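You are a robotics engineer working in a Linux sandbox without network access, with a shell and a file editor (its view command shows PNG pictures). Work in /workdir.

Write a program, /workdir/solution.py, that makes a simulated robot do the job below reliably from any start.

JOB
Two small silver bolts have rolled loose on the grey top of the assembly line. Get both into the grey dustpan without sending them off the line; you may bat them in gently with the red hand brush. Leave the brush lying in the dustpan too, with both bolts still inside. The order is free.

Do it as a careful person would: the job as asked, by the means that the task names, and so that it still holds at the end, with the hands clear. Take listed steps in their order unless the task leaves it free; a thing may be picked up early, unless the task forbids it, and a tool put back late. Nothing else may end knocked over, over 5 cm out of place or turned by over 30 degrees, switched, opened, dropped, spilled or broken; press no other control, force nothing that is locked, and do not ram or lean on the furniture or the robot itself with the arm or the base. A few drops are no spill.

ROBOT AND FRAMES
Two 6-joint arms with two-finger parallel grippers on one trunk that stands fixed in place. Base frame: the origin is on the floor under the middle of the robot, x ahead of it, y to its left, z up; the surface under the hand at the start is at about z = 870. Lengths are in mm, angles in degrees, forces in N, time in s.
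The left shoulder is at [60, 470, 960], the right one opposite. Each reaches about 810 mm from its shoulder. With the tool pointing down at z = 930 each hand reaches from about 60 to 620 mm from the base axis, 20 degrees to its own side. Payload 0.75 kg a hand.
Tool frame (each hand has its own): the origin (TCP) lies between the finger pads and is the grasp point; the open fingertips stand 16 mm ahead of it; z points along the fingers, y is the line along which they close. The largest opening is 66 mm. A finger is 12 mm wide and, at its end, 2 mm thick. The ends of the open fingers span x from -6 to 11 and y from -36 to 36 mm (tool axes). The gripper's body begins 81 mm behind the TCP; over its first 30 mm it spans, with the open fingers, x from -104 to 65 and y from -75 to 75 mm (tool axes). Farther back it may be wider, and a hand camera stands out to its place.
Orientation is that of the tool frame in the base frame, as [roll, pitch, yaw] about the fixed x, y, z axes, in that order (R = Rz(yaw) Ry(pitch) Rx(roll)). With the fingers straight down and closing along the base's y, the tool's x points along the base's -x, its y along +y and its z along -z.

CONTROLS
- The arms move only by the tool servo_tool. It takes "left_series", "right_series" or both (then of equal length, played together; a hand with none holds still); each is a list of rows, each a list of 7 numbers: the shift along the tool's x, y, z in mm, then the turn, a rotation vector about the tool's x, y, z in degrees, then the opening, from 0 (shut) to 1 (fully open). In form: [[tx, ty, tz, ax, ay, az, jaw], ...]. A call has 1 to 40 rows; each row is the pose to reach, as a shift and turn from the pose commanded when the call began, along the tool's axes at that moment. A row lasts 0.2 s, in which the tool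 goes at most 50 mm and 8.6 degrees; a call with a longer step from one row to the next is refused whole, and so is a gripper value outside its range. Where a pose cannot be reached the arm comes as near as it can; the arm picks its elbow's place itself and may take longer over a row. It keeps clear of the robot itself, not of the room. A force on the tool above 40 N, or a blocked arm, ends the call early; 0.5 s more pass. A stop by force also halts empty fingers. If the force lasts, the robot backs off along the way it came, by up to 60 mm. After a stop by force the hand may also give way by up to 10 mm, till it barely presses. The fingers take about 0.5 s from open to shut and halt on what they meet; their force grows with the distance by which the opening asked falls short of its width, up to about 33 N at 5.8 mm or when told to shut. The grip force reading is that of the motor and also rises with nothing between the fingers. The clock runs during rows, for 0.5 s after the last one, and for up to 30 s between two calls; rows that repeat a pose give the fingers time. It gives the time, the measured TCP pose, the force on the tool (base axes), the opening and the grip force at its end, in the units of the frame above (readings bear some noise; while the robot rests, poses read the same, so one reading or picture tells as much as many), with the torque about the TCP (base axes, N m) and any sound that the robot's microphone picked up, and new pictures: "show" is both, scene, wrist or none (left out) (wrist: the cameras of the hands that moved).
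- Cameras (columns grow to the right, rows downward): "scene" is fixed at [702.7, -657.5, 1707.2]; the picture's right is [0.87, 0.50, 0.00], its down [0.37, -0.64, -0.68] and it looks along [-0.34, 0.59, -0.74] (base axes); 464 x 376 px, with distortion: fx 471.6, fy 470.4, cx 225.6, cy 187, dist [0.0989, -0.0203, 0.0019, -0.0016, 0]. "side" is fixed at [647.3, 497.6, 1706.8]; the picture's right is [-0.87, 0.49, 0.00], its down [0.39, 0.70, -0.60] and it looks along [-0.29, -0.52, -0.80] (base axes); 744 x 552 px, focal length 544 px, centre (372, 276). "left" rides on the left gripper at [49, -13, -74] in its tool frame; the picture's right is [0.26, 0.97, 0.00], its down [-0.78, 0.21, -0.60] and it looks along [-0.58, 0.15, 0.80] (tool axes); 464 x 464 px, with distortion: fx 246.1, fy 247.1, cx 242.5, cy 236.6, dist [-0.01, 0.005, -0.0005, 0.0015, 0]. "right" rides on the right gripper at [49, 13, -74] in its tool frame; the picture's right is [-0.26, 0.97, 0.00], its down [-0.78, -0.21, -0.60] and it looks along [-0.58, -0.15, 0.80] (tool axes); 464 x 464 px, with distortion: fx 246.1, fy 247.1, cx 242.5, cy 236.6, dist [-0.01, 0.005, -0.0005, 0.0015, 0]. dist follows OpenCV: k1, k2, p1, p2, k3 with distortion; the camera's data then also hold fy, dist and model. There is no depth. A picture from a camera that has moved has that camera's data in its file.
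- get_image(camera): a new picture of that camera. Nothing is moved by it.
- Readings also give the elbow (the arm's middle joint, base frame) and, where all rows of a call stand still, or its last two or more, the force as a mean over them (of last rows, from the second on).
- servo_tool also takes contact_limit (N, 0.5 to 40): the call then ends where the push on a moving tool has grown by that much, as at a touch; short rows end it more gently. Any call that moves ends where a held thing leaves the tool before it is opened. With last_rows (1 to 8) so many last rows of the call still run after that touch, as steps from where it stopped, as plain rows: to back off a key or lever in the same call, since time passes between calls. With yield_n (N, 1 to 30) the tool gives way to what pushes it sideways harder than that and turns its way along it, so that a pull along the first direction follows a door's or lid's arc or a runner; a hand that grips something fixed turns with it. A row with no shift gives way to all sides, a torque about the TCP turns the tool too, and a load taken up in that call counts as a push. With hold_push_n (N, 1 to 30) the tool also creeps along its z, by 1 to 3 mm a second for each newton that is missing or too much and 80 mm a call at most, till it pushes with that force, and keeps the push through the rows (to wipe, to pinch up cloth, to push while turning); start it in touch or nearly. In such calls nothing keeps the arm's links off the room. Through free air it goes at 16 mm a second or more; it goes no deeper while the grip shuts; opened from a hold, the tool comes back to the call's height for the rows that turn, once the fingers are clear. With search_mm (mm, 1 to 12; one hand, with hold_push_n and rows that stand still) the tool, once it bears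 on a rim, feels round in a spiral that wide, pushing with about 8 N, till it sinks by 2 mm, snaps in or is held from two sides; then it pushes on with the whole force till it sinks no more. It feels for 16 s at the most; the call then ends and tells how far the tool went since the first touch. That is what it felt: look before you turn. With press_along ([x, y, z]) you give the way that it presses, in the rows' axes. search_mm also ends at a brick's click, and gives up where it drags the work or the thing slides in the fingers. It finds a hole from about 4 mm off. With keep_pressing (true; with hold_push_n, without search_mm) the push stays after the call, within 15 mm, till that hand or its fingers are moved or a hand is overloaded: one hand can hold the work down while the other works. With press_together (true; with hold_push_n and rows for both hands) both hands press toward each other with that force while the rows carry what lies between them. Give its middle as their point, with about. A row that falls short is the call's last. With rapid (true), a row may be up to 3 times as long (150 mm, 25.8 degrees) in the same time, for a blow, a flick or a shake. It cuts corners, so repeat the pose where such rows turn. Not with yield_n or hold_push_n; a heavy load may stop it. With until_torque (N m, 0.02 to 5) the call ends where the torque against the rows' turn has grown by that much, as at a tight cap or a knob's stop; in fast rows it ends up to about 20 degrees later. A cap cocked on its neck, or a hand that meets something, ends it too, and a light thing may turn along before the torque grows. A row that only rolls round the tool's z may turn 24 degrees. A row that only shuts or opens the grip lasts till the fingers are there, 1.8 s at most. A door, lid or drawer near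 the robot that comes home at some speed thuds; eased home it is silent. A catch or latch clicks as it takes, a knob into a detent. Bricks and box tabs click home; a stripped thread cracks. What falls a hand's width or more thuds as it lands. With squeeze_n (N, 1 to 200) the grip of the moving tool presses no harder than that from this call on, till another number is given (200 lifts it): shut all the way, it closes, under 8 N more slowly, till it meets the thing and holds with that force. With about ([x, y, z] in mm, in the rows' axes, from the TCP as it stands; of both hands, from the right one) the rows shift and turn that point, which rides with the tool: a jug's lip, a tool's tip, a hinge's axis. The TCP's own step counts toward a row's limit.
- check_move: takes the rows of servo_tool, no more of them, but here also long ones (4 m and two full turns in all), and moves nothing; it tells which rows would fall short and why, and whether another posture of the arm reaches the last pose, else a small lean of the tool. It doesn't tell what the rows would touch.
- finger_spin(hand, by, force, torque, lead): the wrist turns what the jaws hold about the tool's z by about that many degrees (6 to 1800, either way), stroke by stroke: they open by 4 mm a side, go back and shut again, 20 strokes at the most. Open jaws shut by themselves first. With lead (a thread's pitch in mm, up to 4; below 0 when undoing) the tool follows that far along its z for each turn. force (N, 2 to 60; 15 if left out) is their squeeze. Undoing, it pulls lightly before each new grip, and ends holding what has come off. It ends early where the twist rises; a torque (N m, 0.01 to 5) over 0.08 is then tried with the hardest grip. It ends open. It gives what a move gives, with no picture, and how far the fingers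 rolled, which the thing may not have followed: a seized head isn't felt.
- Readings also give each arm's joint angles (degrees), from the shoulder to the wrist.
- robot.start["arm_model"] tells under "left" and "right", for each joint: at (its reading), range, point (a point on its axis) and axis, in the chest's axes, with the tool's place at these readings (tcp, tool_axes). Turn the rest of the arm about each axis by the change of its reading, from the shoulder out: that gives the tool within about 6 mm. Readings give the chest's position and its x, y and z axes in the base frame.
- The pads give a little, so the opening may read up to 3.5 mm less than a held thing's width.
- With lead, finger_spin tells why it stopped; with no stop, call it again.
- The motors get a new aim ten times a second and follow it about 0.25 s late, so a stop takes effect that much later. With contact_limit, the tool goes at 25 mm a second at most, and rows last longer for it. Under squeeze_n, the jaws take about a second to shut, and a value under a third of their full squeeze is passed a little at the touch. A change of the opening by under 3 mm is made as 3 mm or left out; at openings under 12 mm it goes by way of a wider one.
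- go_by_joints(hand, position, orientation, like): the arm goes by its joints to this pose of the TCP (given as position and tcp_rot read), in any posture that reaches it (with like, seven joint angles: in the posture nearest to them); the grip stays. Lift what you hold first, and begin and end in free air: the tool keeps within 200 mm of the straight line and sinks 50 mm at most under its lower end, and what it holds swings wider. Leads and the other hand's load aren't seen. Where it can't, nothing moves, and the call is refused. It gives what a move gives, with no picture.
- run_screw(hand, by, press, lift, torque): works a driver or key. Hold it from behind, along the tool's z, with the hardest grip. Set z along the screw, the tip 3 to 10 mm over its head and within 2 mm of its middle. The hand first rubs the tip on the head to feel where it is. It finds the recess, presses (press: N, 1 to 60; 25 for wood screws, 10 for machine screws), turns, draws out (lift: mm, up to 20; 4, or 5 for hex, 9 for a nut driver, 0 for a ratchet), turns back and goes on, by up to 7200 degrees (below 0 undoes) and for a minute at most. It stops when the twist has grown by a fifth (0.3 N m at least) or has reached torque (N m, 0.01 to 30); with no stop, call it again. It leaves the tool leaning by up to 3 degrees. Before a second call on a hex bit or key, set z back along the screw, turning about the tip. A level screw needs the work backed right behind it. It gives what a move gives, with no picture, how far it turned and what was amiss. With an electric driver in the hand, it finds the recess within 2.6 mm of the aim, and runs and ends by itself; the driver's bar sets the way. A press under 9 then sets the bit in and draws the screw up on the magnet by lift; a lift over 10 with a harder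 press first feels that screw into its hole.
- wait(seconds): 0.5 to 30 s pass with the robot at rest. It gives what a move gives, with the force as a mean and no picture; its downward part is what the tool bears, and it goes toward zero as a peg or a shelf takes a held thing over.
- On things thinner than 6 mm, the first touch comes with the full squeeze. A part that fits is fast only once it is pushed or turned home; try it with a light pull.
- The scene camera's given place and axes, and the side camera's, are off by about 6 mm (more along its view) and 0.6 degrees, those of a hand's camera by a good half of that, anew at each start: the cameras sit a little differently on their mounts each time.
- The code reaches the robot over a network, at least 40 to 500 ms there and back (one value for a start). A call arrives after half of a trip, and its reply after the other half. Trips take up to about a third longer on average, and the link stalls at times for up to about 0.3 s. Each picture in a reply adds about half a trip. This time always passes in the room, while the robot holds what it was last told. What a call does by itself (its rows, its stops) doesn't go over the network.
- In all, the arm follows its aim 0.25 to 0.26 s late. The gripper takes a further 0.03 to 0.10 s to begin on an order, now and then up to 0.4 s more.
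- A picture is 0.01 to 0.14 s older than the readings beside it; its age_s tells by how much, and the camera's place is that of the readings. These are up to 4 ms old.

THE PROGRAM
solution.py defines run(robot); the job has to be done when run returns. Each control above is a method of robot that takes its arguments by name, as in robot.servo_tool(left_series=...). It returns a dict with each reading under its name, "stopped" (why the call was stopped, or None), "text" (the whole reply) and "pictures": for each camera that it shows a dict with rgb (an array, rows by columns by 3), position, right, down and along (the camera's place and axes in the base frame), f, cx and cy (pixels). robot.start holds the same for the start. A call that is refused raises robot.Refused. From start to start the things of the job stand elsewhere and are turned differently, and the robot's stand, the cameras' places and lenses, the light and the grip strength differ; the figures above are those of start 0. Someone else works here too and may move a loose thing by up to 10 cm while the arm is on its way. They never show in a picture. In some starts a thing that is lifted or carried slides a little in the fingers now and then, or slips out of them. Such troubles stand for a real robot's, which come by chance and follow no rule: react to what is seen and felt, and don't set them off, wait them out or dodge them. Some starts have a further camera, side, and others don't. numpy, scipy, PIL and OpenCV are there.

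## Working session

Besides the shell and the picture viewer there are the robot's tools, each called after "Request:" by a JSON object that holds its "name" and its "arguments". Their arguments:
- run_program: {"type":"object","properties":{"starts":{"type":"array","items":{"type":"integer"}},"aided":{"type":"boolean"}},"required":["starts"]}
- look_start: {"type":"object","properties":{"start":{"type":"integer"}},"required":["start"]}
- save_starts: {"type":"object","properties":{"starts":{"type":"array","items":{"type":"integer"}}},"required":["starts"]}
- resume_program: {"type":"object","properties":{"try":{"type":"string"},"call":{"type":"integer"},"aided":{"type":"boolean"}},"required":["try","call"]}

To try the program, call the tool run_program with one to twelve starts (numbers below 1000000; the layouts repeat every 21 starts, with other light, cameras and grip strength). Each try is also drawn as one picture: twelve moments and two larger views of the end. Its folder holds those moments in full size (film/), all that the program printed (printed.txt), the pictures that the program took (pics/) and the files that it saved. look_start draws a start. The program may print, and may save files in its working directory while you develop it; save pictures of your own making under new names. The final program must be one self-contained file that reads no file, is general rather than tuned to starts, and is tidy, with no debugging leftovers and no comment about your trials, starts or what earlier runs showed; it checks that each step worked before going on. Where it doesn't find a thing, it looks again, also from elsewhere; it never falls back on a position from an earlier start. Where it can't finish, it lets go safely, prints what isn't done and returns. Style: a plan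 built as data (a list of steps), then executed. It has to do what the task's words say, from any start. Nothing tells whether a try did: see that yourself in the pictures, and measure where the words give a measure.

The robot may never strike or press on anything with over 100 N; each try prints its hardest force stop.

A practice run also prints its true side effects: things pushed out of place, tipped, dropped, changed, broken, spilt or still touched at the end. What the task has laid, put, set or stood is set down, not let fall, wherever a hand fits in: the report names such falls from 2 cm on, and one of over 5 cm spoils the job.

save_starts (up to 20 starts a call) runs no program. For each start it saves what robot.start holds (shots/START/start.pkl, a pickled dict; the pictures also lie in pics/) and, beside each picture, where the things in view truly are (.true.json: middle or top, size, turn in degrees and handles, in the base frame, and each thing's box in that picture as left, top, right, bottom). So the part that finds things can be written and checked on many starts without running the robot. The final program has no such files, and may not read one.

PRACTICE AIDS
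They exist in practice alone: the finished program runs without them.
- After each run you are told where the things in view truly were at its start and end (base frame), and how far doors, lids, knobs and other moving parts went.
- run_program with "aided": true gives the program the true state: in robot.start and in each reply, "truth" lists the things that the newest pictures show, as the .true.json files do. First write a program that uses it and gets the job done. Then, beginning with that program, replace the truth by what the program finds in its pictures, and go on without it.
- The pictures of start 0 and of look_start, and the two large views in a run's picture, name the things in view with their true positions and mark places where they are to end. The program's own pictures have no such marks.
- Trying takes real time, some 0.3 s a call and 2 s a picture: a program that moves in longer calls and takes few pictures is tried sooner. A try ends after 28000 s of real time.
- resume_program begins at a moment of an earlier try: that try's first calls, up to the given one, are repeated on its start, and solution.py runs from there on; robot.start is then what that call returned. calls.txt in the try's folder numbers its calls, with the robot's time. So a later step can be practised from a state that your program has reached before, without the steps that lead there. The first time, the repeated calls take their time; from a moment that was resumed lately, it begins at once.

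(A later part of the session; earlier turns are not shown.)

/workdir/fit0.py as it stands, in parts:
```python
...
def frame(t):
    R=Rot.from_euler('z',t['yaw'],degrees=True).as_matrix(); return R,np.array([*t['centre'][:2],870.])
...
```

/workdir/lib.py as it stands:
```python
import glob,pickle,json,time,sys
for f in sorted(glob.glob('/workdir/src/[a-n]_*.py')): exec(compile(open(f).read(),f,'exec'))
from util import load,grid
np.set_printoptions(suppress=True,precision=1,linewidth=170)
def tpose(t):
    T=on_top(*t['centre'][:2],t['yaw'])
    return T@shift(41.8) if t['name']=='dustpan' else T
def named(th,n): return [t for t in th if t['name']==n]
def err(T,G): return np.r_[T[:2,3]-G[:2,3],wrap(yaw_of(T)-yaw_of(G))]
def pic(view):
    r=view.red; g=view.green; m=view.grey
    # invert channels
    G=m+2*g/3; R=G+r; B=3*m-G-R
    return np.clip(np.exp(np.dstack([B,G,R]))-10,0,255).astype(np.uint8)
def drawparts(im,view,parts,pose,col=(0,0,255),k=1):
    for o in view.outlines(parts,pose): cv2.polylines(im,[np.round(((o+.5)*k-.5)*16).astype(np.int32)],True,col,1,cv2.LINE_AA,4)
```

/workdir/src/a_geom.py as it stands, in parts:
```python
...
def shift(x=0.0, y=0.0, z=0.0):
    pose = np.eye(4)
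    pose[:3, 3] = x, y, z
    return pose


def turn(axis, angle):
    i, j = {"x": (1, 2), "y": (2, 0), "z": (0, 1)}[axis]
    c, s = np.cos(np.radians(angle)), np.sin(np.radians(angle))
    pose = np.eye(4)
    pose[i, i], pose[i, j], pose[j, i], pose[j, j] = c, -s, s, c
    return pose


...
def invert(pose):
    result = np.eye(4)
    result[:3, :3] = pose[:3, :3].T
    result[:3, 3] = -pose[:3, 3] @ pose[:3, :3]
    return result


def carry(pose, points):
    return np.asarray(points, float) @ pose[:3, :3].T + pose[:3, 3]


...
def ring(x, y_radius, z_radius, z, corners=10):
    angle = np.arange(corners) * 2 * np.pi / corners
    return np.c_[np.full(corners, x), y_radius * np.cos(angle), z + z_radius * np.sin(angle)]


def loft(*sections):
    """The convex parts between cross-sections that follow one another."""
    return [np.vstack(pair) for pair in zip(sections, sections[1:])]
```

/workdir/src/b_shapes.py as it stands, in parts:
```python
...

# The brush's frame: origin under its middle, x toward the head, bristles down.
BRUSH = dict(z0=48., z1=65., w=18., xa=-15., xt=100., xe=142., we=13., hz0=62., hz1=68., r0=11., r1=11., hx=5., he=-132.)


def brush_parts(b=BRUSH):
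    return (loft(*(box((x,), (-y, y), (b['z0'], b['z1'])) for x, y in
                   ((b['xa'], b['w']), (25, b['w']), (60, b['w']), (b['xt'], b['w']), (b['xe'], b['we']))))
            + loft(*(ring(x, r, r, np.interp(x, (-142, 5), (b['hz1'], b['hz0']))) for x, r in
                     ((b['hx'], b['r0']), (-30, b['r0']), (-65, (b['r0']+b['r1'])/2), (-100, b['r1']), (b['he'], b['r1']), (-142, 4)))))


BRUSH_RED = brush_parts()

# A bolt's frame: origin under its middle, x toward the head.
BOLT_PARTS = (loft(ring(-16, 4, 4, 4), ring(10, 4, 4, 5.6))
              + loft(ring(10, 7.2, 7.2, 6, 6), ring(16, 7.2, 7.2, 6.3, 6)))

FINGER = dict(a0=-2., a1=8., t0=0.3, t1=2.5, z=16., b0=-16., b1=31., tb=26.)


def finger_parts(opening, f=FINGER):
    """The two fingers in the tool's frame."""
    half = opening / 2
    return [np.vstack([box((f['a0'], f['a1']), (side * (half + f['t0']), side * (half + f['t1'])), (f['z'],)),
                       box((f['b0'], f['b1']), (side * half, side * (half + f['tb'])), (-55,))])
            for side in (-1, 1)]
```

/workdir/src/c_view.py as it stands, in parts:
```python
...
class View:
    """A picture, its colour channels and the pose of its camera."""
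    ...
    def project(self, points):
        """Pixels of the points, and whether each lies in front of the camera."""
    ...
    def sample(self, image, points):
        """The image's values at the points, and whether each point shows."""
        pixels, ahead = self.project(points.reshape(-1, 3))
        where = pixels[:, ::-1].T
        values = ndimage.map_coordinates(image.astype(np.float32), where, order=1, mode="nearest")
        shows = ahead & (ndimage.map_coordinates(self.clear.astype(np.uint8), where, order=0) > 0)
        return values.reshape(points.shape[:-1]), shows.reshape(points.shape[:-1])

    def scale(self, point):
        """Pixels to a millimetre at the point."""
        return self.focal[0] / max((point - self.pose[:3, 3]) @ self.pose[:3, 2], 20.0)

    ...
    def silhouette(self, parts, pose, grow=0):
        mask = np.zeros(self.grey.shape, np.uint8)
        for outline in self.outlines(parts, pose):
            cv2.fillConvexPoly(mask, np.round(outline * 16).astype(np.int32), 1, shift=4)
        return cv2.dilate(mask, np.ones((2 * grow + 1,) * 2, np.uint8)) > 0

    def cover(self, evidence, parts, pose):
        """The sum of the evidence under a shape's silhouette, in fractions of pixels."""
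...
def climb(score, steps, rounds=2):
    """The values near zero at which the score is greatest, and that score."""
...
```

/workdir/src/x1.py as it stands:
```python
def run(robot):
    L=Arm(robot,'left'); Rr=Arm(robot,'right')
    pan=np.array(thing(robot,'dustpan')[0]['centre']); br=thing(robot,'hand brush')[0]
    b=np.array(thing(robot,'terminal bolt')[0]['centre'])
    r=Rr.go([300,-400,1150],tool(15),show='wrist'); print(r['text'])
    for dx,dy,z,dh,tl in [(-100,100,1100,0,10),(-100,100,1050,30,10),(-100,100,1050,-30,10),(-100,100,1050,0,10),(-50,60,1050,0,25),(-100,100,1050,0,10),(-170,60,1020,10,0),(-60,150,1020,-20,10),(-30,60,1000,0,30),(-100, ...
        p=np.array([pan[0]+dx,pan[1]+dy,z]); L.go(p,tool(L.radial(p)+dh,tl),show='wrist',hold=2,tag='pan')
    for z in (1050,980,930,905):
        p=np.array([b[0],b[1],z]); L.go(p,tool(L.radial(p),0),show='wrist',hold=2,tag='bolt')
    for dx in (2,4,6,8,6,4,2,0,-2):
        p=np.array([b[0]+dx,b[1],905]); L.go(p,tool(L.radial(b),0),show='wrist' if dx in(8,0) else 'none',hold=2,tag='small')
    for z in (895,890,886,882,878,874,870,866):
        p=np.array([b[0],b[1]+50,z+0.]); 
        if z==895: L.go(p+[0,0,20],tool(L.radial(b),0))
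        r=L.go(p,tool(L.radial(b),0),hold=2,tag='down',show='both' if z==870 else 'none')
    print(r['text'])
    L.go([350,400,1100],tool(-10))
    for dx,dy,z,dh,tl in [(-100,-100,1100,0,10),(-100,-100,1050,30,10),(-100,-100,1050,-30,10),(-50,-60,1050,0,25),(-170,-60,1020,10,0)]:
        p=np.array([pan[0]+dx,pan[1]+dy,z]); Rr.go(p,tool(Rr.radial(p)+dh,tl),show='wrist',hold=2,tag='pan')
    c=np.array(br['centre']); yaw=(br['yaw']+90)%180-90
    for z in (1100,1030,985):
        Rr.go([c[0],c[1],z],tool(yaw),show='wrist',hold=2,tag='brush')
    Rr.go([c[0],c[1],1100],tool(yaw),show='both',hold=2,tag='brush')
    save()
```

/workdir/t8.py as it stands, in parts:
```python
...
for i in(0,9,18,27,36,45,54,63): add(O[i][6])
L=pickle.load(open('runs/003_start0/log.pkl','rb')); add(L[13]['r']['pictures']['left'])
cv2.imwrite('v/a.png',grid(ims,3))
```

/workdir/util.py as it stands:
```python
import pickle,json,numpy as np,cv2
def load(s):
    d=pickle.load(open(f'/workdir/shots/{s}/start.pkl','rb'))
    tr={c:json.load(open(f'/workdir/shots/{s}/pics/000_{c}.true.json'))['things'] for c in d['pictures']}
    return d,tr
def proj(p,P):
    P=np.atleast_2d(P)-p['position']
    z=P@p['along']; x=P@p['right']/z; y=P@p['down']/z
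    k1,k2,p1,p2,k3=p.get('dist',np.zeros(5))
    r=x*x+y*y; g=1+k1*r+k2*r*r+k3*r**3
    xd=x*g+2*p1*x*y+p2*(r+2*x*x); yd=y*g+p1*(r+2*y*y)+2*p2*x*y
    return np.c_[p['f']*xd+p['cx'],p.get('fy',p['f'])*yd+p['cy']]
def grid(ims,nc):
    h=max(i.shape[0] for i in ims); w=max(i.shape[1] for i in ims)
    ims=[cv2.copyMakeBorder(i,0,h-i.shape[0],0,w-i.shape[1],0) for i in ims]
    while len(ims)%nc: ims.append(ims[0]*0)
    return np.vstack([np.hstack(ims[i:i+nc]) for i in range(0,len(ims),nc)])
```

View /workdir/v/a.png

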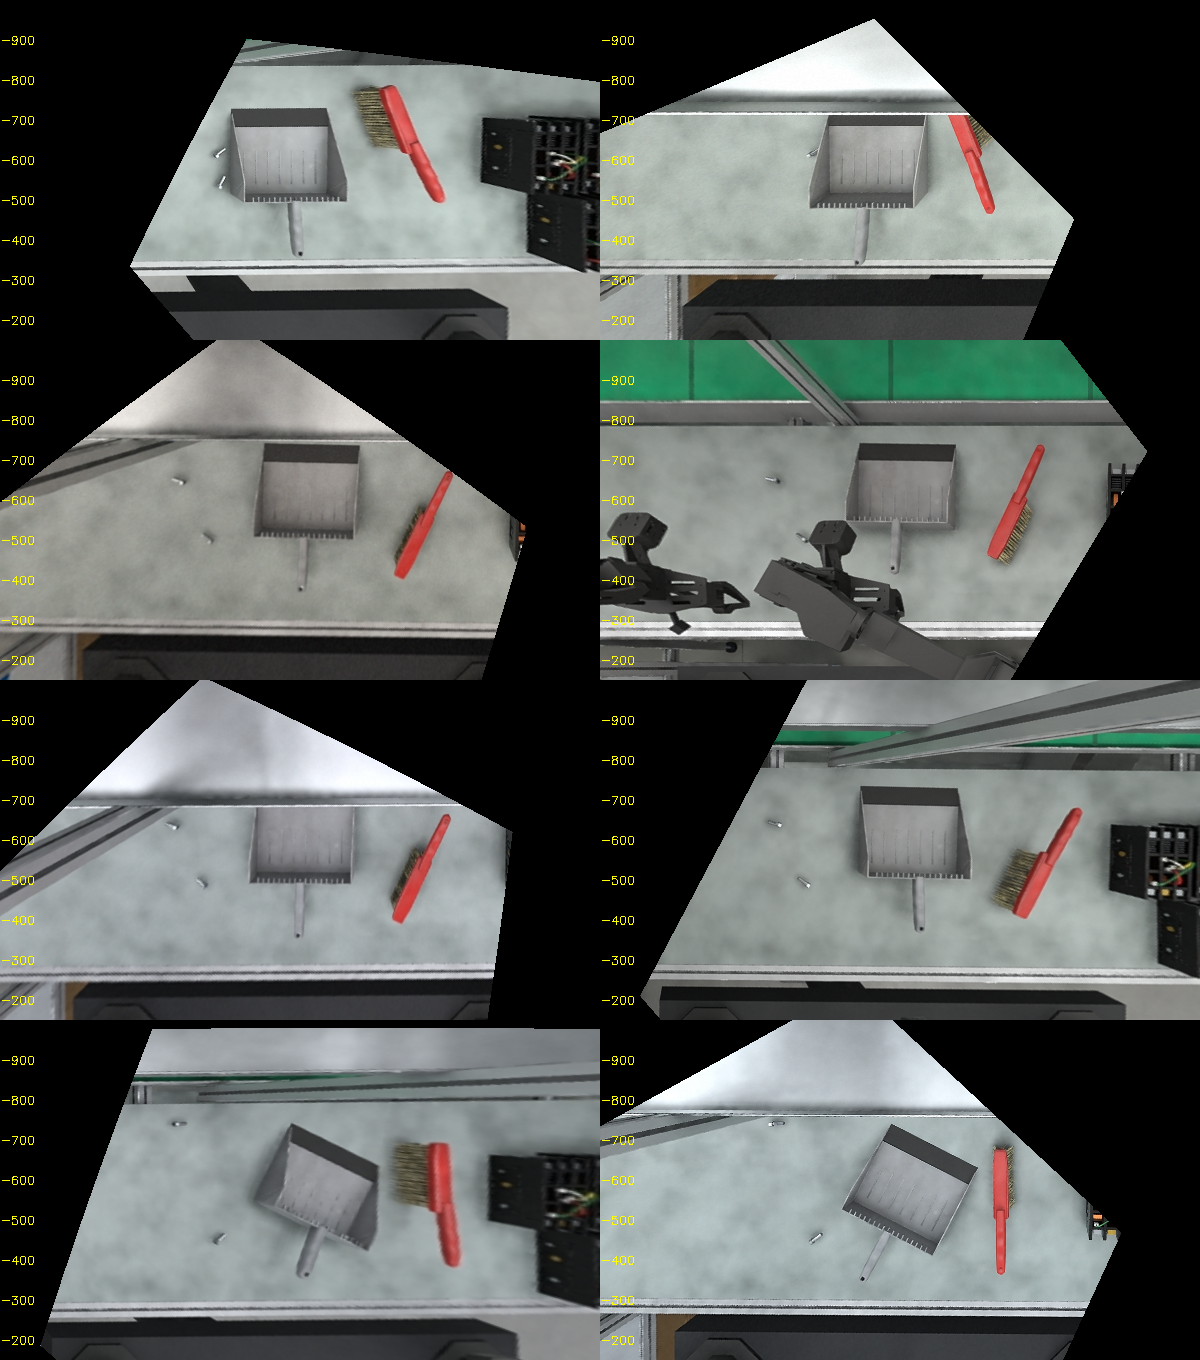

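```bash
cd /workdir && cat > t14.py <<'E'
from lib import *
def read(r,side): 
    T=shift(*r[side+'_position']); T[:3,:3]=Rotation.from_euler('xyz',r[side+'_tcp_rot'],degrees=True).as_matrix(); return T
D=[]
for s in (5,8,12,16):
    L=pickle.load(open(f'runs/004_start{s}/log.pkl','rb'))
    for side in('left','right'):
        es=[e['r'] for e in L if e['side']==side and e['tag']=='pan']
        vs=[View(r['pictures'][side]) for r in es]; g=np.max([v.grey for v in vs],0)
        v=vs[0]; v.pose=invert(read(es[0],side))@v.pose
        D.append((v,g,es[0][side+'_grip_width']))
ims=[]
for v,g,w in D:
    inside=np.median(g[v.silhouette(finger_parts(w),np.eye(4))]); out=np.median(g[~v.silhouette(finger_parts(w),np.eye(4),20)])
    ev=np.clip((np.log((np.exp(inside)+np.exp(out))/2)-g)*4,-1,1)
    near=cv2.dilate(v.silhouette([box((-10,15),(-45,45),(-5,20))],np.eye(4)).astype(np.uint8),np.ones((41,41)))
    x,sc=climb(lambda x:v.cover(ev*near,finger_parts(w),shift(*x)),[2,2,2]); print(x,inside,out,w)
    im=cv2.cvtColor(np.clip(np.exp(g)*1.3,0,255).astype(np.uint8),cv2.COLOR_GRAY2BGR); drawparts(im,v,finger_parts(w),shift(*x)); ims.append(im)
cv2.imwrite('v/a.png',grid(ims,4))
E
python3 t14.py
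```

```text
[ 3.6 -1.  -5.2] 3.9992523 5.238167 66.0
[-3.  -4.3 -3.1] 3.8532245 5.0528283 66.0
[ 0.7 -1.3 -3.1] 4.1170406 5.323919 65.9
[ 1.8  3.3 -3. ] 4.051489 5.267963 65.9
[ 0.4 -1.1 -4.6] 3.9479492 5.242801 65.9
[-8.3 -0.4  0.8] 3.393738 4.6783686 65.9
[-1.4 -2.7 -3.7] 3.954354 5.188876 66.1
[-1.7 -1.4 -0.3] 3.9274092 5.088666 66.1
```

View /workdir/v/a.png

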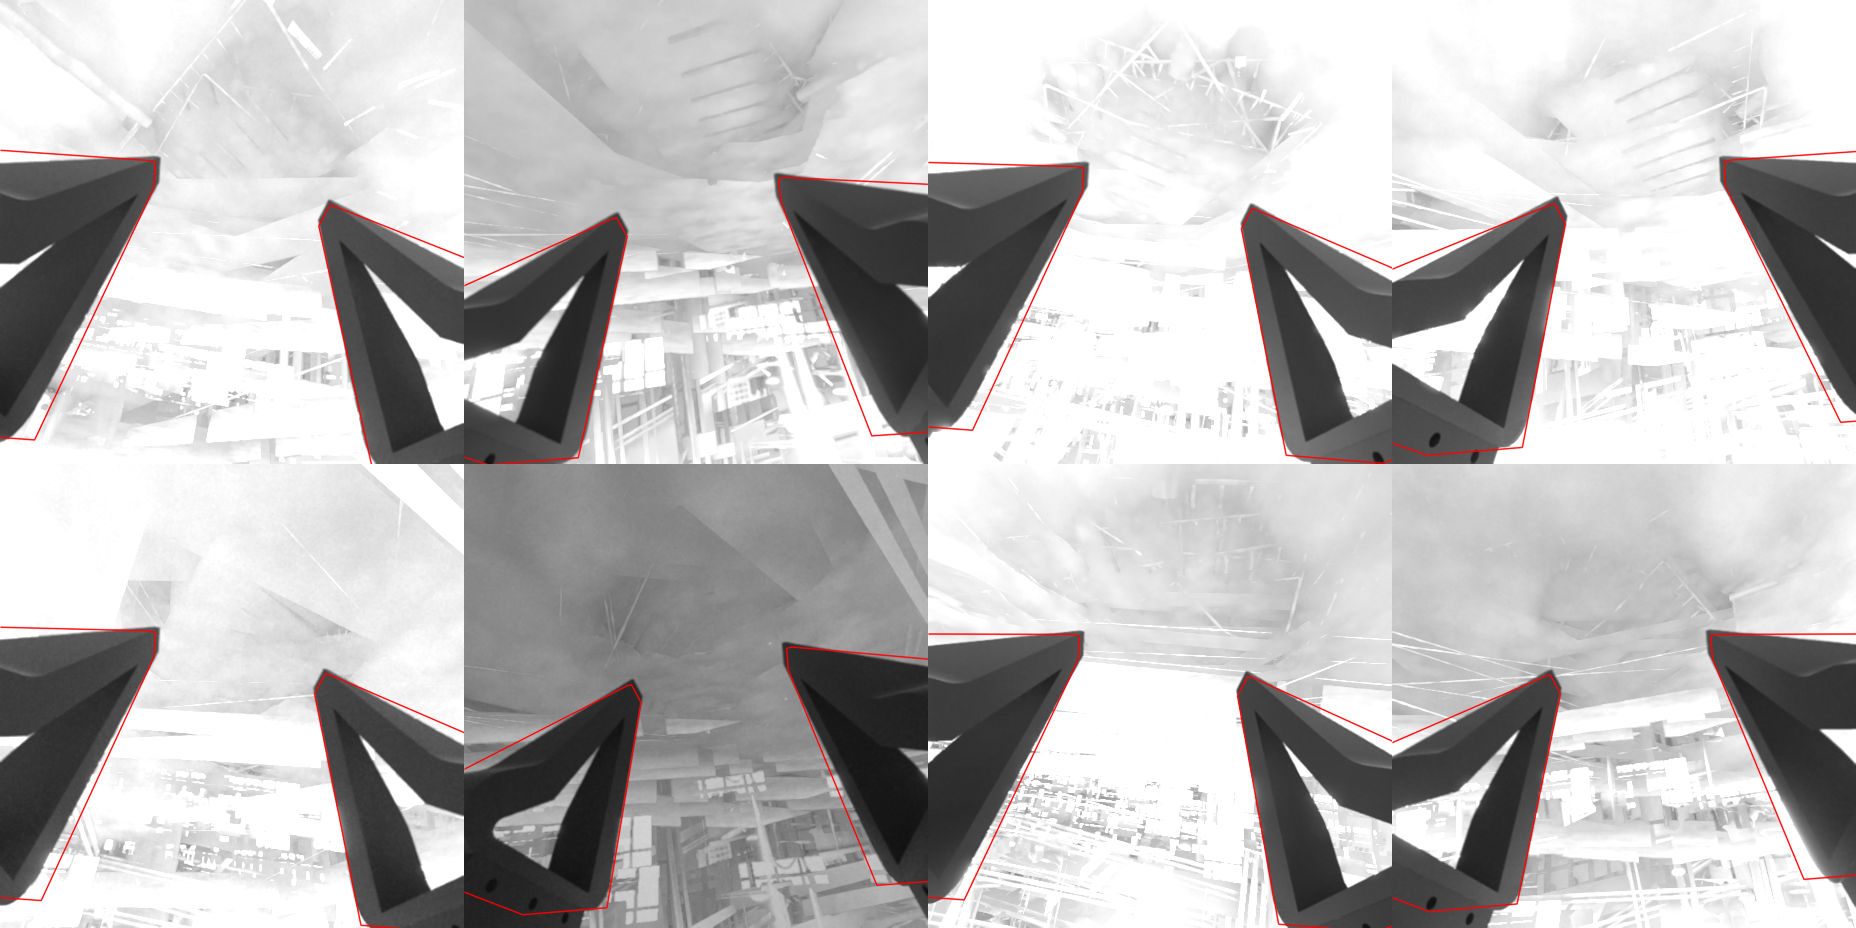

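```bash
cd /workdir && cat > t15.py <<'E'
exec(open('t14.py').read().split('ims=[]')[0])
for s in range(40):
    d,_=load(s)
    for side in('left','right'):
        v=View(d['pictures'][side]); v.pose=invert(read(d,side))@v.pose; D.append((v,v.grey,d[side+'_grip_width']))
E=[]
for v,g,w in D:
    sil=v.silhouette(finger_parts(w),np.eye(4))
    near=cv2.dilate(v.silhouette([box((-10,15),(-45,45),(-5,20))],np.eye(4)).astype(np.uint8),np.ones((61,61)))>0
    inside=np.percentile(g[sil&near],50); out=g[near&~v.silhouette(finger_parts(w),np.eye(4),15)]
    if np.percentile(out,3)<inside+.6: continue
    ev=np.clip((np.log((np.exp(inside)+np.exp(np.median(out)))/2)-g)*4,-1,1)*near
    E.append((v,ev,w))
print(len(E))
F=dict(FINGER,t0=0.); keys=['a0','a1','t1','b0','b1','tb']; X=np.zeros((len(E),3))
for it in range(6):
    for i,(v,ev,w) in enumerate(E): X[i]+=climb(lambda x:v.cover(ev,finger_parts(w,F),shift(*(X[i]+x))),[2,2,2])[0]
    m=X.mean(0); print('mean',m,'sd',X.std(0))
    for k in('a0','a1','b0','b1'): F[k]+=m[0]
    X[:,0]-=m[0]
    F['z']+=m[2]; X[:,2]-=m[2]
    def P(x): return dict(F,**{k:F[k]+a for k,a in zip(keys,x)})
    x,sc=climb(lambda x:sum(v.cover(ev,finger_parts(w,P(x)),shift(*X[i])) for i,(v,ev,w) in enumerate(E)),[1,1,1,3,3,3],1); F=P(x); print({k:round(a,1) for k,a in F.items()},sc)
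ims=[]
for i,(v,ev,w) in enumerate(E[:12]):
    im=cv2.resize(cv2.cvtColor((128-127*ev).astype(np.uint8),cv2.COLOR_GRAY2BGR),None,fx=2,fy=2); drawparts(im,v,finger_parts(w,F),shift(*X[i]),k=2); ims.append(im[240:640,200:780])
cv2.imwrite('v/a.png',grid(ims,3))
E
python3 t15.py
```

```text
62
mean [-0.4 -0.4 -3.9] sd [2.7 2.5 2.9]
{'a0': np.float64(-2.1), 'a1': np.float64(9.1), 't0': 0.0, 't1': np.float64(2.6), 'z': np.float64(12.1), 'b0': np.float64(-15.4), 'b1': np.float64(23.1), 'tb': np.float64(29.5)} 767221.2715686274
mean [-0.2 -0.4  0.5] sd [2.7 2.5 3. ]
{'a0': np.float64(-2.0), 'a1': np.float64(8.9), 't0': 0.0, 't1': np.float64(2.5), 'z': np.float64(12.6), 'b0': np.float64(-15.3), 'b1': np.float64(23.0), 'tb': np.float64(29.8)} 771210.2343137255
mean [-0.2 -0.4  0.6] sd [2.7 2.5 3. ]
{'a0': np.float64(-1.9), 'a1': np.float64(8.7), 't0': 0.0, 't1': np.float64(2.4), 'z': np.float64(13.1), 'b0': np.float64(-15.4), 'b1': np.float64(22.9), 'tb': np.float64(30.1)} 773008.6411764706
mean [-0.1 -0.4  0.3] sd [2.7 2.5 3.1]
{'a0': np.float64(-1.8), 'a1': np.float64(8.6), 't0': 0.0, 't1': np.float64(2.4), 'z': np.float64(13.5), 'b0': np.float64(-15.4), 'b1': np.float64(22.7), 'tb': np.float64(30.7)} 774090.5647058823
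mean [-0.1 -0.4  0.5] sd [2.7 2.4 3.1]
{'a0': np.float64(-1.9), 'a1': np.float64(8.5), 't0': 0.0, 't1': np.float64(2.3), 'z': np.float64(14.0), 'b0': np.float64(-14.9), 'b1': np.float64(22.6), 'tb': np.float64(31.2)} 775459.5431372549
mean [-0.1 -0.4  0.3] sd [2.7 2.5 3.1]
{'a0': np.float64(-1.7), 'a1': np.float64(8.4), 't0': 0.0, 't1': np.float64(2.3), 'z': np.float64(14.3), 'b0': np.float64(-15.0), 'b1': np.float64(22.5), 'tb': np.float64(31.5)} 776351.368627451
```

View /workdir/v/a.png

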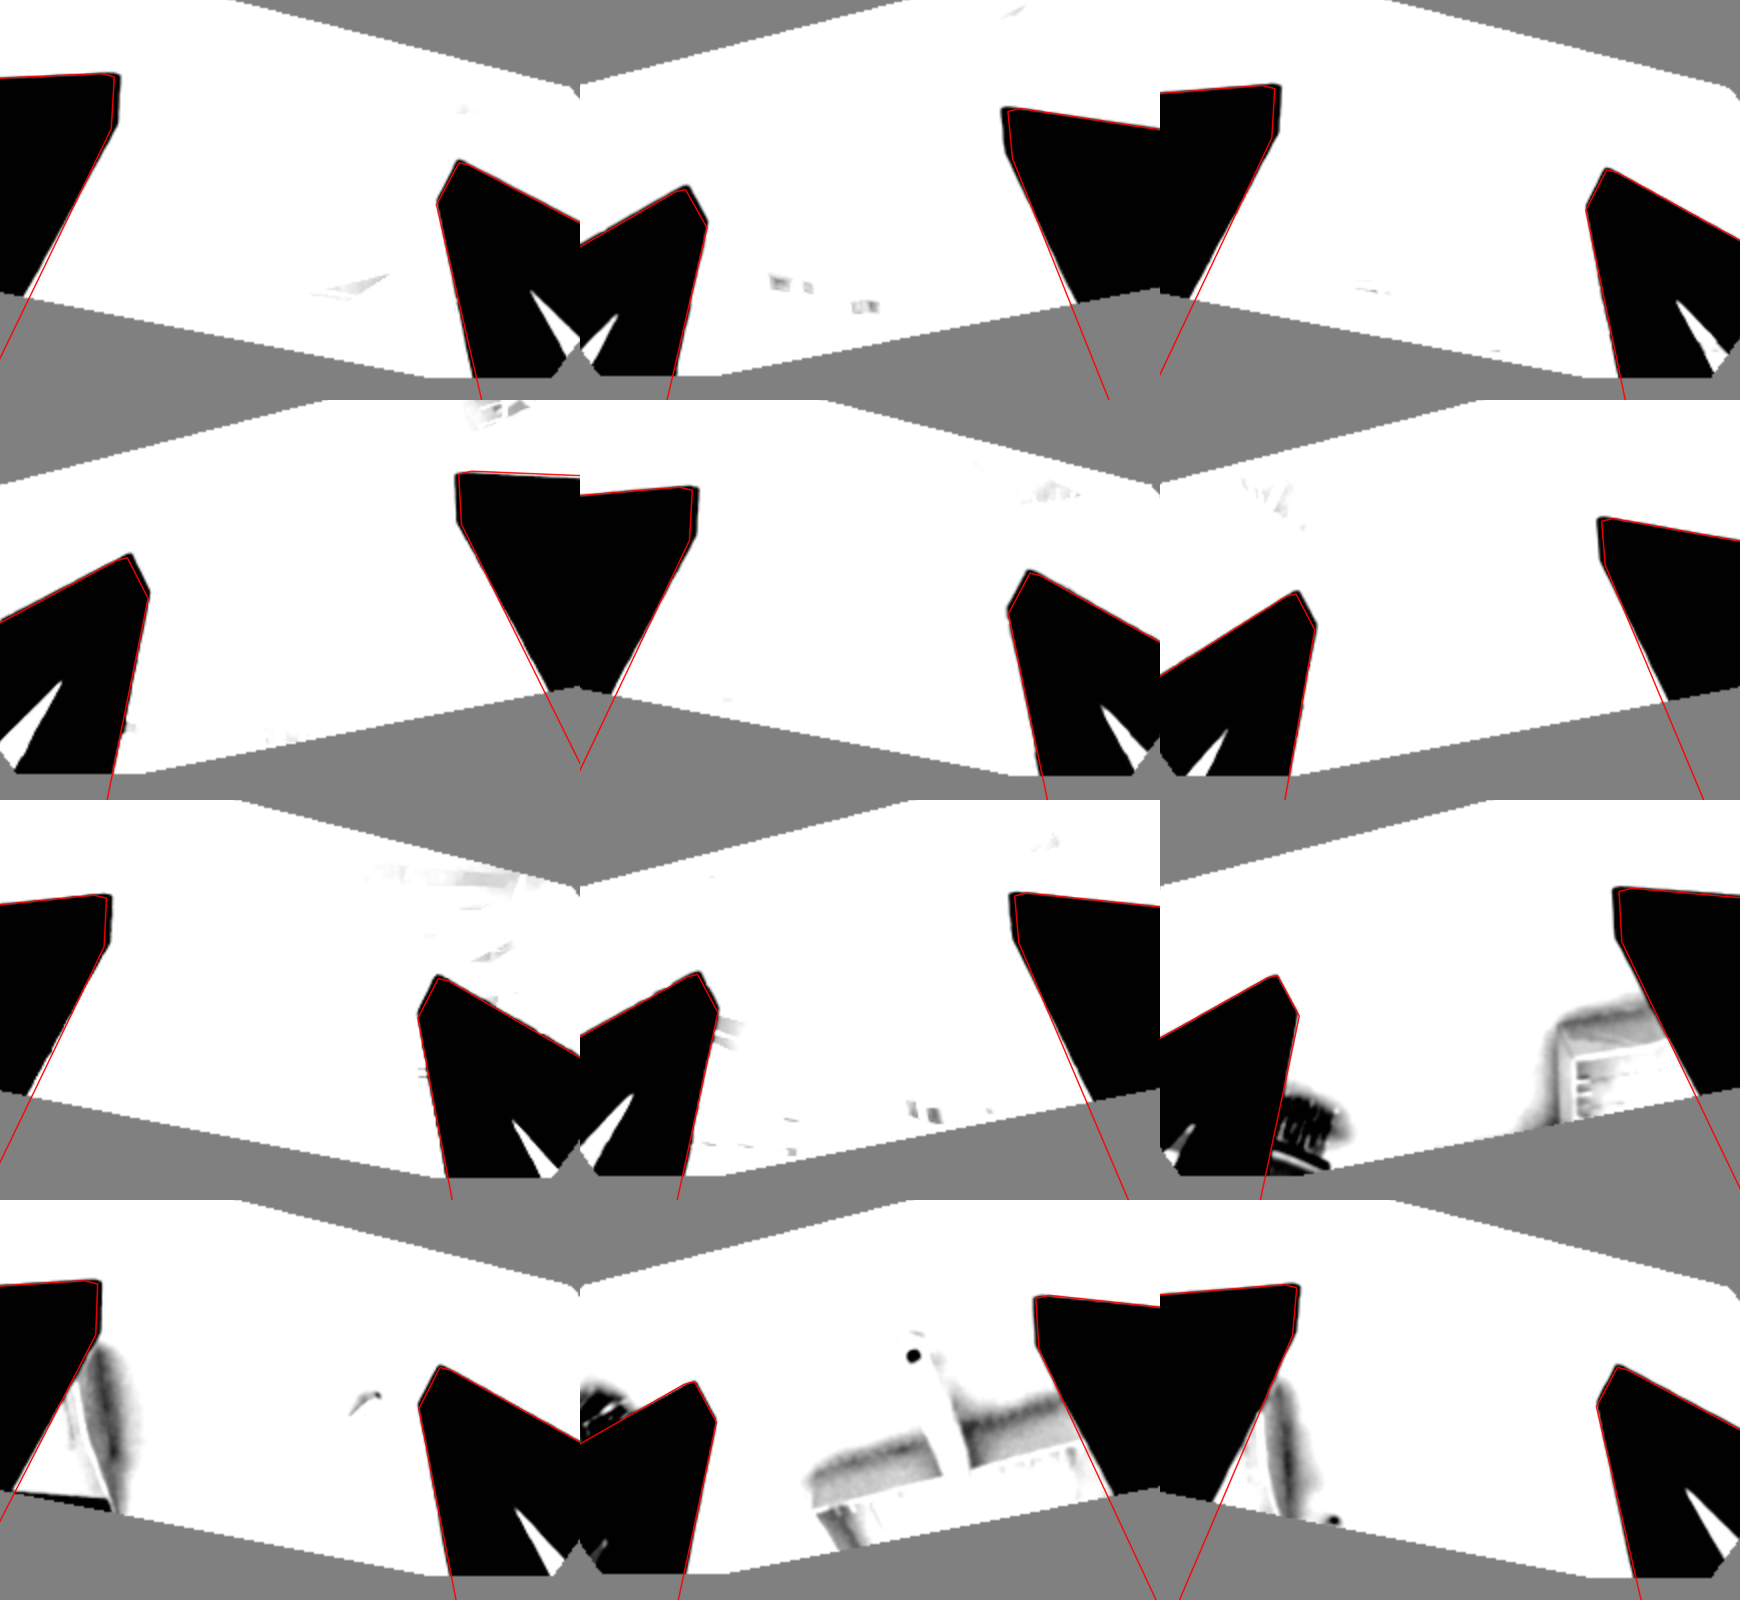

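```bash
cd /workdir && cat > t16.py <<'E'
exec(open('t15.py').read().split('F=dict(FINGER')[0])
def fp(opening,f):
    h=opening/2
    return [np.vstack([box((f[0],f[1]),(s*(h+f[2]),s*(h+f[3])),(16,)),box((f[4],f[5]),(s*(h+f[6]),s*(h+f[7])),(-55,))]) for s in(-1,1)]
f=np.array([-1.7,8.4,0,2.3,-15,23,1.5,31]); X=np.zeros((len(E),3))
for it in range(5):
    for i,(v,ev,w) in enumerate(E): X[i]+=climb(lambda x:v.cover(ev,fp(w,f),shift(*(X[i]+x))),[1.5,1.5,1.5])[0]
    m=X.mean(0); print('mean',m,'sd',X.std(0)); X[:,[0,2]]-=m[[0,2]]
    x,sc=climb(lambda x:sum(v.cover(ev,fp(w,f+x),shift(*X[i])) for i,(v,ev,w) in enumerate(E)),[1,1,.5,.5,3,3,2,3],1); f=f+x; print(f,sc)
E
python3 t16.py
cat > t17.py <<'E'
from lib import *
# brush model on fixed views with per-view nuisance
D=[]
for s in range(40):
    d,tr=load(s); G=tpose(named(tr['scene'],'hand brush')[0]) if named(tr['scene'],'hand brush') else None
    if G is None: continue
    v=View(d['pictures']['side']); sil=v.silhouette(BRUSH_RED,G)
    if v.sample(v.grey,carry(G,np.vstack(BRUSH_RED)))[1].all() and (v.red>.4)[v.silhouette(BRUSH_RED,G,12)].sum()>.85*sil.sum(): D.append((v,G,s))
print(len(D))
ims=[]
for v,G,s in D[:12]:
    ev=np.clip((v.red-.35)*4,-1,1); x,sc=climb(lambda x:v.cover(ev,BRUSH_RED,G@shift(x[0],x[1])@turn('z',x[2])),[8,8,3]); T=G@shift(x[0],x[1])@turn('z',x[2])
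    im=cv2.resize(pic(v),None,fx=3,fy=3,interpolation=cv2.INTER_CUBIC); drawparts(im,v,BRUSH_RED,T,(255,255,0),3); c=v.project(carry(T,[[0,0,45]]))[0][0]*3
    ims.append(cv2.getRectSubPix(im,(560,420),tuple(c))); print(s,x,np.median(v.red[v.silhouette(BRUSH_RED,T)]))
cv2.imwrite('v/a.png',grid(ims,3))
E
python3 t17.py
```

```text
62
mean [-0.5 -0.4 -0.1] sd [2.7 2.5 3.2]
[ -1.3   7.7  -0.1   2.6 -20.8  21.9   3.5  33.5] 781325.5254901961
mean [ 0.  -0.4 -0. ] sd [2.7 2.4 3.3]
[ -1.3   7.7  -0.1   2.6 -22.2  21.8   4.2  33.7] 783204.2794117647
mean [ 0.  -0.4 -0. ] sd [2.7 2.4 3.3]
[ -1.3   7.7  -0.1   2.6 -22.6  21.7   4.4  34. ] 783550.8872549019
mean [ 0.  -0.4 -0. ] sd [2.7 2.4 3.3]
[ -1.3   7.7  -0.1   2.6 -22.7  21.7   4.5  34.1] 783768.2382352941
mean [-0.  -0.4 -0. ] sd [2.7 2.4 3.3]
[ -1.3   7.7  -0.1   2.6 -22.9  21.7   4.5  34.2] 783843.0147058824
21
5 [-8.8  2.8 -0.6] 0.78601885
7 [-2.7 11.2 -0.1] 0.9104128
9 [-3.8 -6.6  0.1] 0.78378344
10 [ 2.  10.6 -0.5] 0.8183706
13 [ 6.2 -1.5 -0.5] 0.7845583
16 [-5.3  1.2  0.1] 0.833498
18 [-8.2  1.   1.5] 0.897949
19 [ 1.3 -0.2 -0. ] 0.78606915
20 [-0.6 -3.8  1. ] 0.7223089
21 [-1.5 -0.3 -0.3] 0.78440523
23 [-3.4 -1.7  0.5] 0.8014264
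24 [-6.1  0.4  0.4] 0.7774327
```

View /workdir/v/a.png

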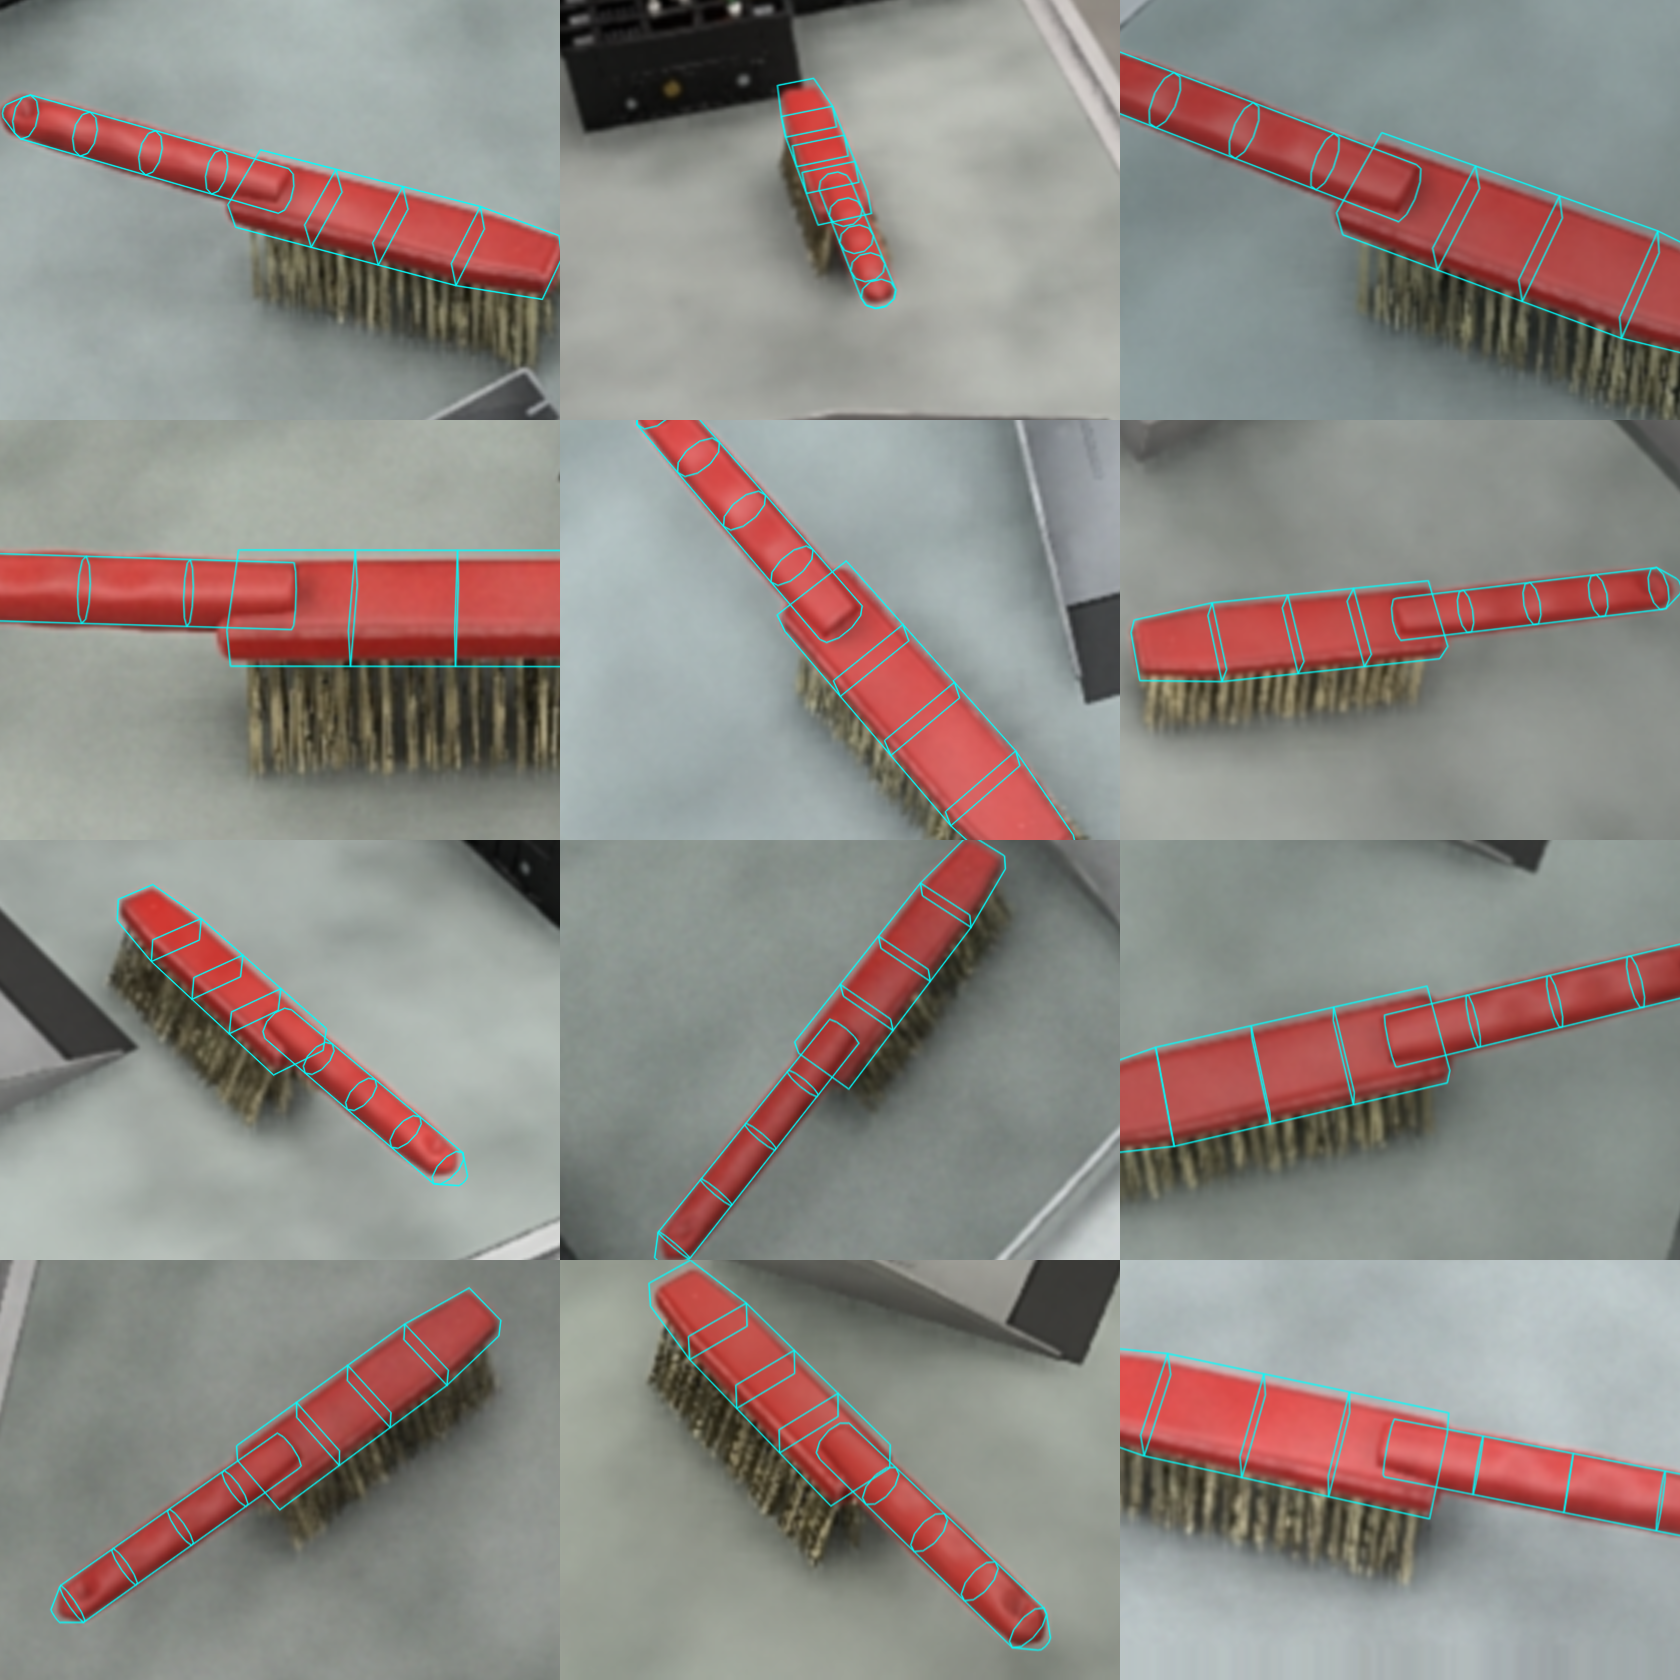

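```bash
cd /workdir && cat > t18.py <<'E'
exec(open('t17.py').read().split('ims=[]')[0])
E=[(v,np.clip((v.red-.33)*4,-1,1),G) for v,G,s in D]
B=dict(BRUSH); keys=['z0','z1','w','xa','xt','we','hz0','hz1','r0','r1']; X=np.zeros((len(E),4))
def T(G,x): return G@shift(x[0],x[1],x[3])@turn('z',x[2])
for it in range(5):
    P=brush_parts(B)
    for i,(v,ev,G) in enumerate(E): X[i,:3]+=climb(lambda x:v.cover(ev,P,T(G,X[i]+np.r_[x,0])),[4,4,1])[0]
    # common height error from the mean offset along each view's ground direction
    A=[];b=[]
    for i,(v,ev,G) in enumerate(E):
        e=carry(invert(G),v.pose[:3,3]); A+=[-e[0]/e[2],-e[1]/e[2]]; b+=list(X[i,:2])
    A=np.array(A); h=A@b/(A@A); print('dh',h,'mean',X.mean(0))
    def Q(x): return dict(B,**{k:B[k]+a for k,a in zip(keys,x)})
    def sc(x):
        P=brush_parts(Q(x)); return sum(v.cover(ev,P,T(G,X[i])) for i,(v,ev,G) in enumerate(E))
    x,s=climb(sc,[2,2,1,2,8,2,2,2,1,1],1); B=Q(x); print({k:round(float(a),1) for k,a in B.items()},s)
E
python3 t18.py
```

```text
21
dh -1.0153883986396754 mean [-1.4  0.8  0.1  0. ]
{'z0': 50.7, 'z1': 61.2, 'w': 17.1, 'xa': -15.6, 'xt': 102.2, 'xe': 142.0, 'we': 12.5, 'hz0': 61.6, 'hz1': 68.2, 'r0': 12.0, 'r1': 10.9, 'hx': 5.0, 'he': -132.0} 94407.35355392157
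dh -0.5488479744063746 mean [-0.5  0.8  0.1  0. ]
{'z0': 50.9, 'z1': 60.9, 'w': 17.1, 'xa': -16.9, 'xt': 109.3, 'xe': 142.0, 'we': 12.2, 'hz0': 61.5, 'hz1': 68.5, 'r0': 12.1, 'r1': 10.9, 'hx': 5.0, 'he': -132.0} 94834.65649509804
dh -0.5969726050703821 mean [-0.3  0.8  0.1  0. ]
{'z0': 50.9, 'z1': 60.9, 'w': 17.1, 'xa': -16.9, 'xt': 109.3, 'xe': 142.0, 'we': 12.2, 'hz0': 61.5, 'hz1': 68.5, 'r0': 12.1, 'r1': 10.9, 'hx': 5.0, 'he': -132.0} 94899.7100490196
dh -0.5960077984819688 mean [-0.4  0.8  0.1  0. ]
{'z0': 50.9, 'z1': 60.9, 'w': 17.1, 'xa': -16.9, 'xt': 109.3, 'xe': 142.0, 'we': 12.2, 'hz0': 61.5, 'hz1': 68.5, 'r0': 12.1, 'r1': 10.9, 'hx': 5.0, 'he': -132.0} 94906.59019607842
dh -0.5997064310218734 mean [-0.4  0.8  0.1  0. ]
{'z0': 50.9, 'z1': 60.9, 'w': 17.1, 'xa': -16.9, 'xt': 109.3, 'xe': 142.0, 'we': 12.2, 'hz0': 61.5, 'hz1': 68.5, 'r0': 12.1, 'r1': 10.9, 'hx': 5.0, 'he': -132.0} 94908.44117647059
```

```bash
cd /workdir && python3 - <<'E'
s=open('src/b_shapes.py').read()
s=s[:s.index("# The brush's frame")]
s+='''# The brush's frame: origin under its middle, x toward the head, bristles down.
BRUSH_HEAD = loft(*(box((x,), (-y, y), (51, 61)) for x, y in ((-17, 17), (25, 17), (67, 17), (109, 17), (142, 12))))
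BRUSH_HANDLE = loft(*(ring(x, radius, radius, 61.7 - x / 21) for x, radius in
                      ((5, 12), (-30, 12), (-65, 11.5), (-100, 11), (-132, 11), (-142, 4))))
BRUSH_RED = BRUSH_HEAD + BRUSH_HANDLE
BRISTLES = loft(*(box((x,), (-18, 18), (0, 50)) for x in (-10, 39, 88, 138)))
BRUSH_PARTS = BRUSH_RED + BRISTLES

# A bolt's frame: origin under its middle, x toward the head.
BOLT_PARTS = (loft(ring(-16, 4, 4, 4), ring(10, 4, 4, 5.6))
              + loft(ring(10, 7.2, 7.2, 6, 6), ring(16, 7.2, 7.2, 6.3, 6)))


def finger_parts(opening):
    """The two fingers in the tool's frame."""
    half = opening / 2
    return [np.vstack([box((-1.3, 7.7), (side * half, side * (half + 2.6)), (16,)),
                       box((-23, 22), (side * (half + 4.5), side * (half + 34)), (-55,))])
            for side in (-1, 1)]
'''
open('src/b_shapes.py','w').write(s)
E
cat > t19.py <<'E'
from lib import *
ims=[]
def add(p,B,k=3):
    v=View(p); c=v.project(np.array([B['centre']]))[0][0]
    if not (20<c[0]<p['rgb'].shape[1]-20 and 20<c[1]<p['rgb'].shape[0]-20): return
    sc=v.scale(np.array(B['centre'])); w=int(110*sc)
    def cut(a): return cv2.resize(cv2.getRectSubPix(a,(w,w),tuple(c)),(150,150),interpolation=cv2.INTER_CUBIC)
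    g=cv2.cvtColor(np.clip(128+(v.green-np.median(cv2.getRectSubPix(v.green,(w,w),tuple(c))))*1500,0,255).astype(np.uint8),cv2.COLOR_GRAY2BGR)
    ims.append(np.hstack([cut(p['rgb'][...,::-1].copy()),cut(g)]))
L=pickle.load(open('runs/003_start0/log.pkl','rb')); th=load(0)[1]['scene']
for e in L:
    p=e['r'].get('pictures',{}).get('left')
    if p and len(ims)<12:
        for B in named(th,'terminal bolt'): add(p,B)
for s in(5,8,12,16):
    L=pickle.load(open(f'runs/004_start{s}/log.pkl','rb')); th=load(s)[1]; n=len(ims)
    th=max((named(t,'terminal bolt') for t in th.values()),key=len)
    for e in L:
        if e['tag']=='pan' and e['side']=='left' and len(ims)<n+6:
            for B in th: add(e['r']['pictures']['left'],B)
for s in range(0,40,3):
    d,tr=load(s)
    for c in('scene','side'):
        for B in named(tr[c],'terminal bolt')[:1]: add(d['pictures'][c],B)
cv2.imwrite('v/a.png',grid(ims[:60],6))
E
python3 t19.py
```

```text
(no output)
```

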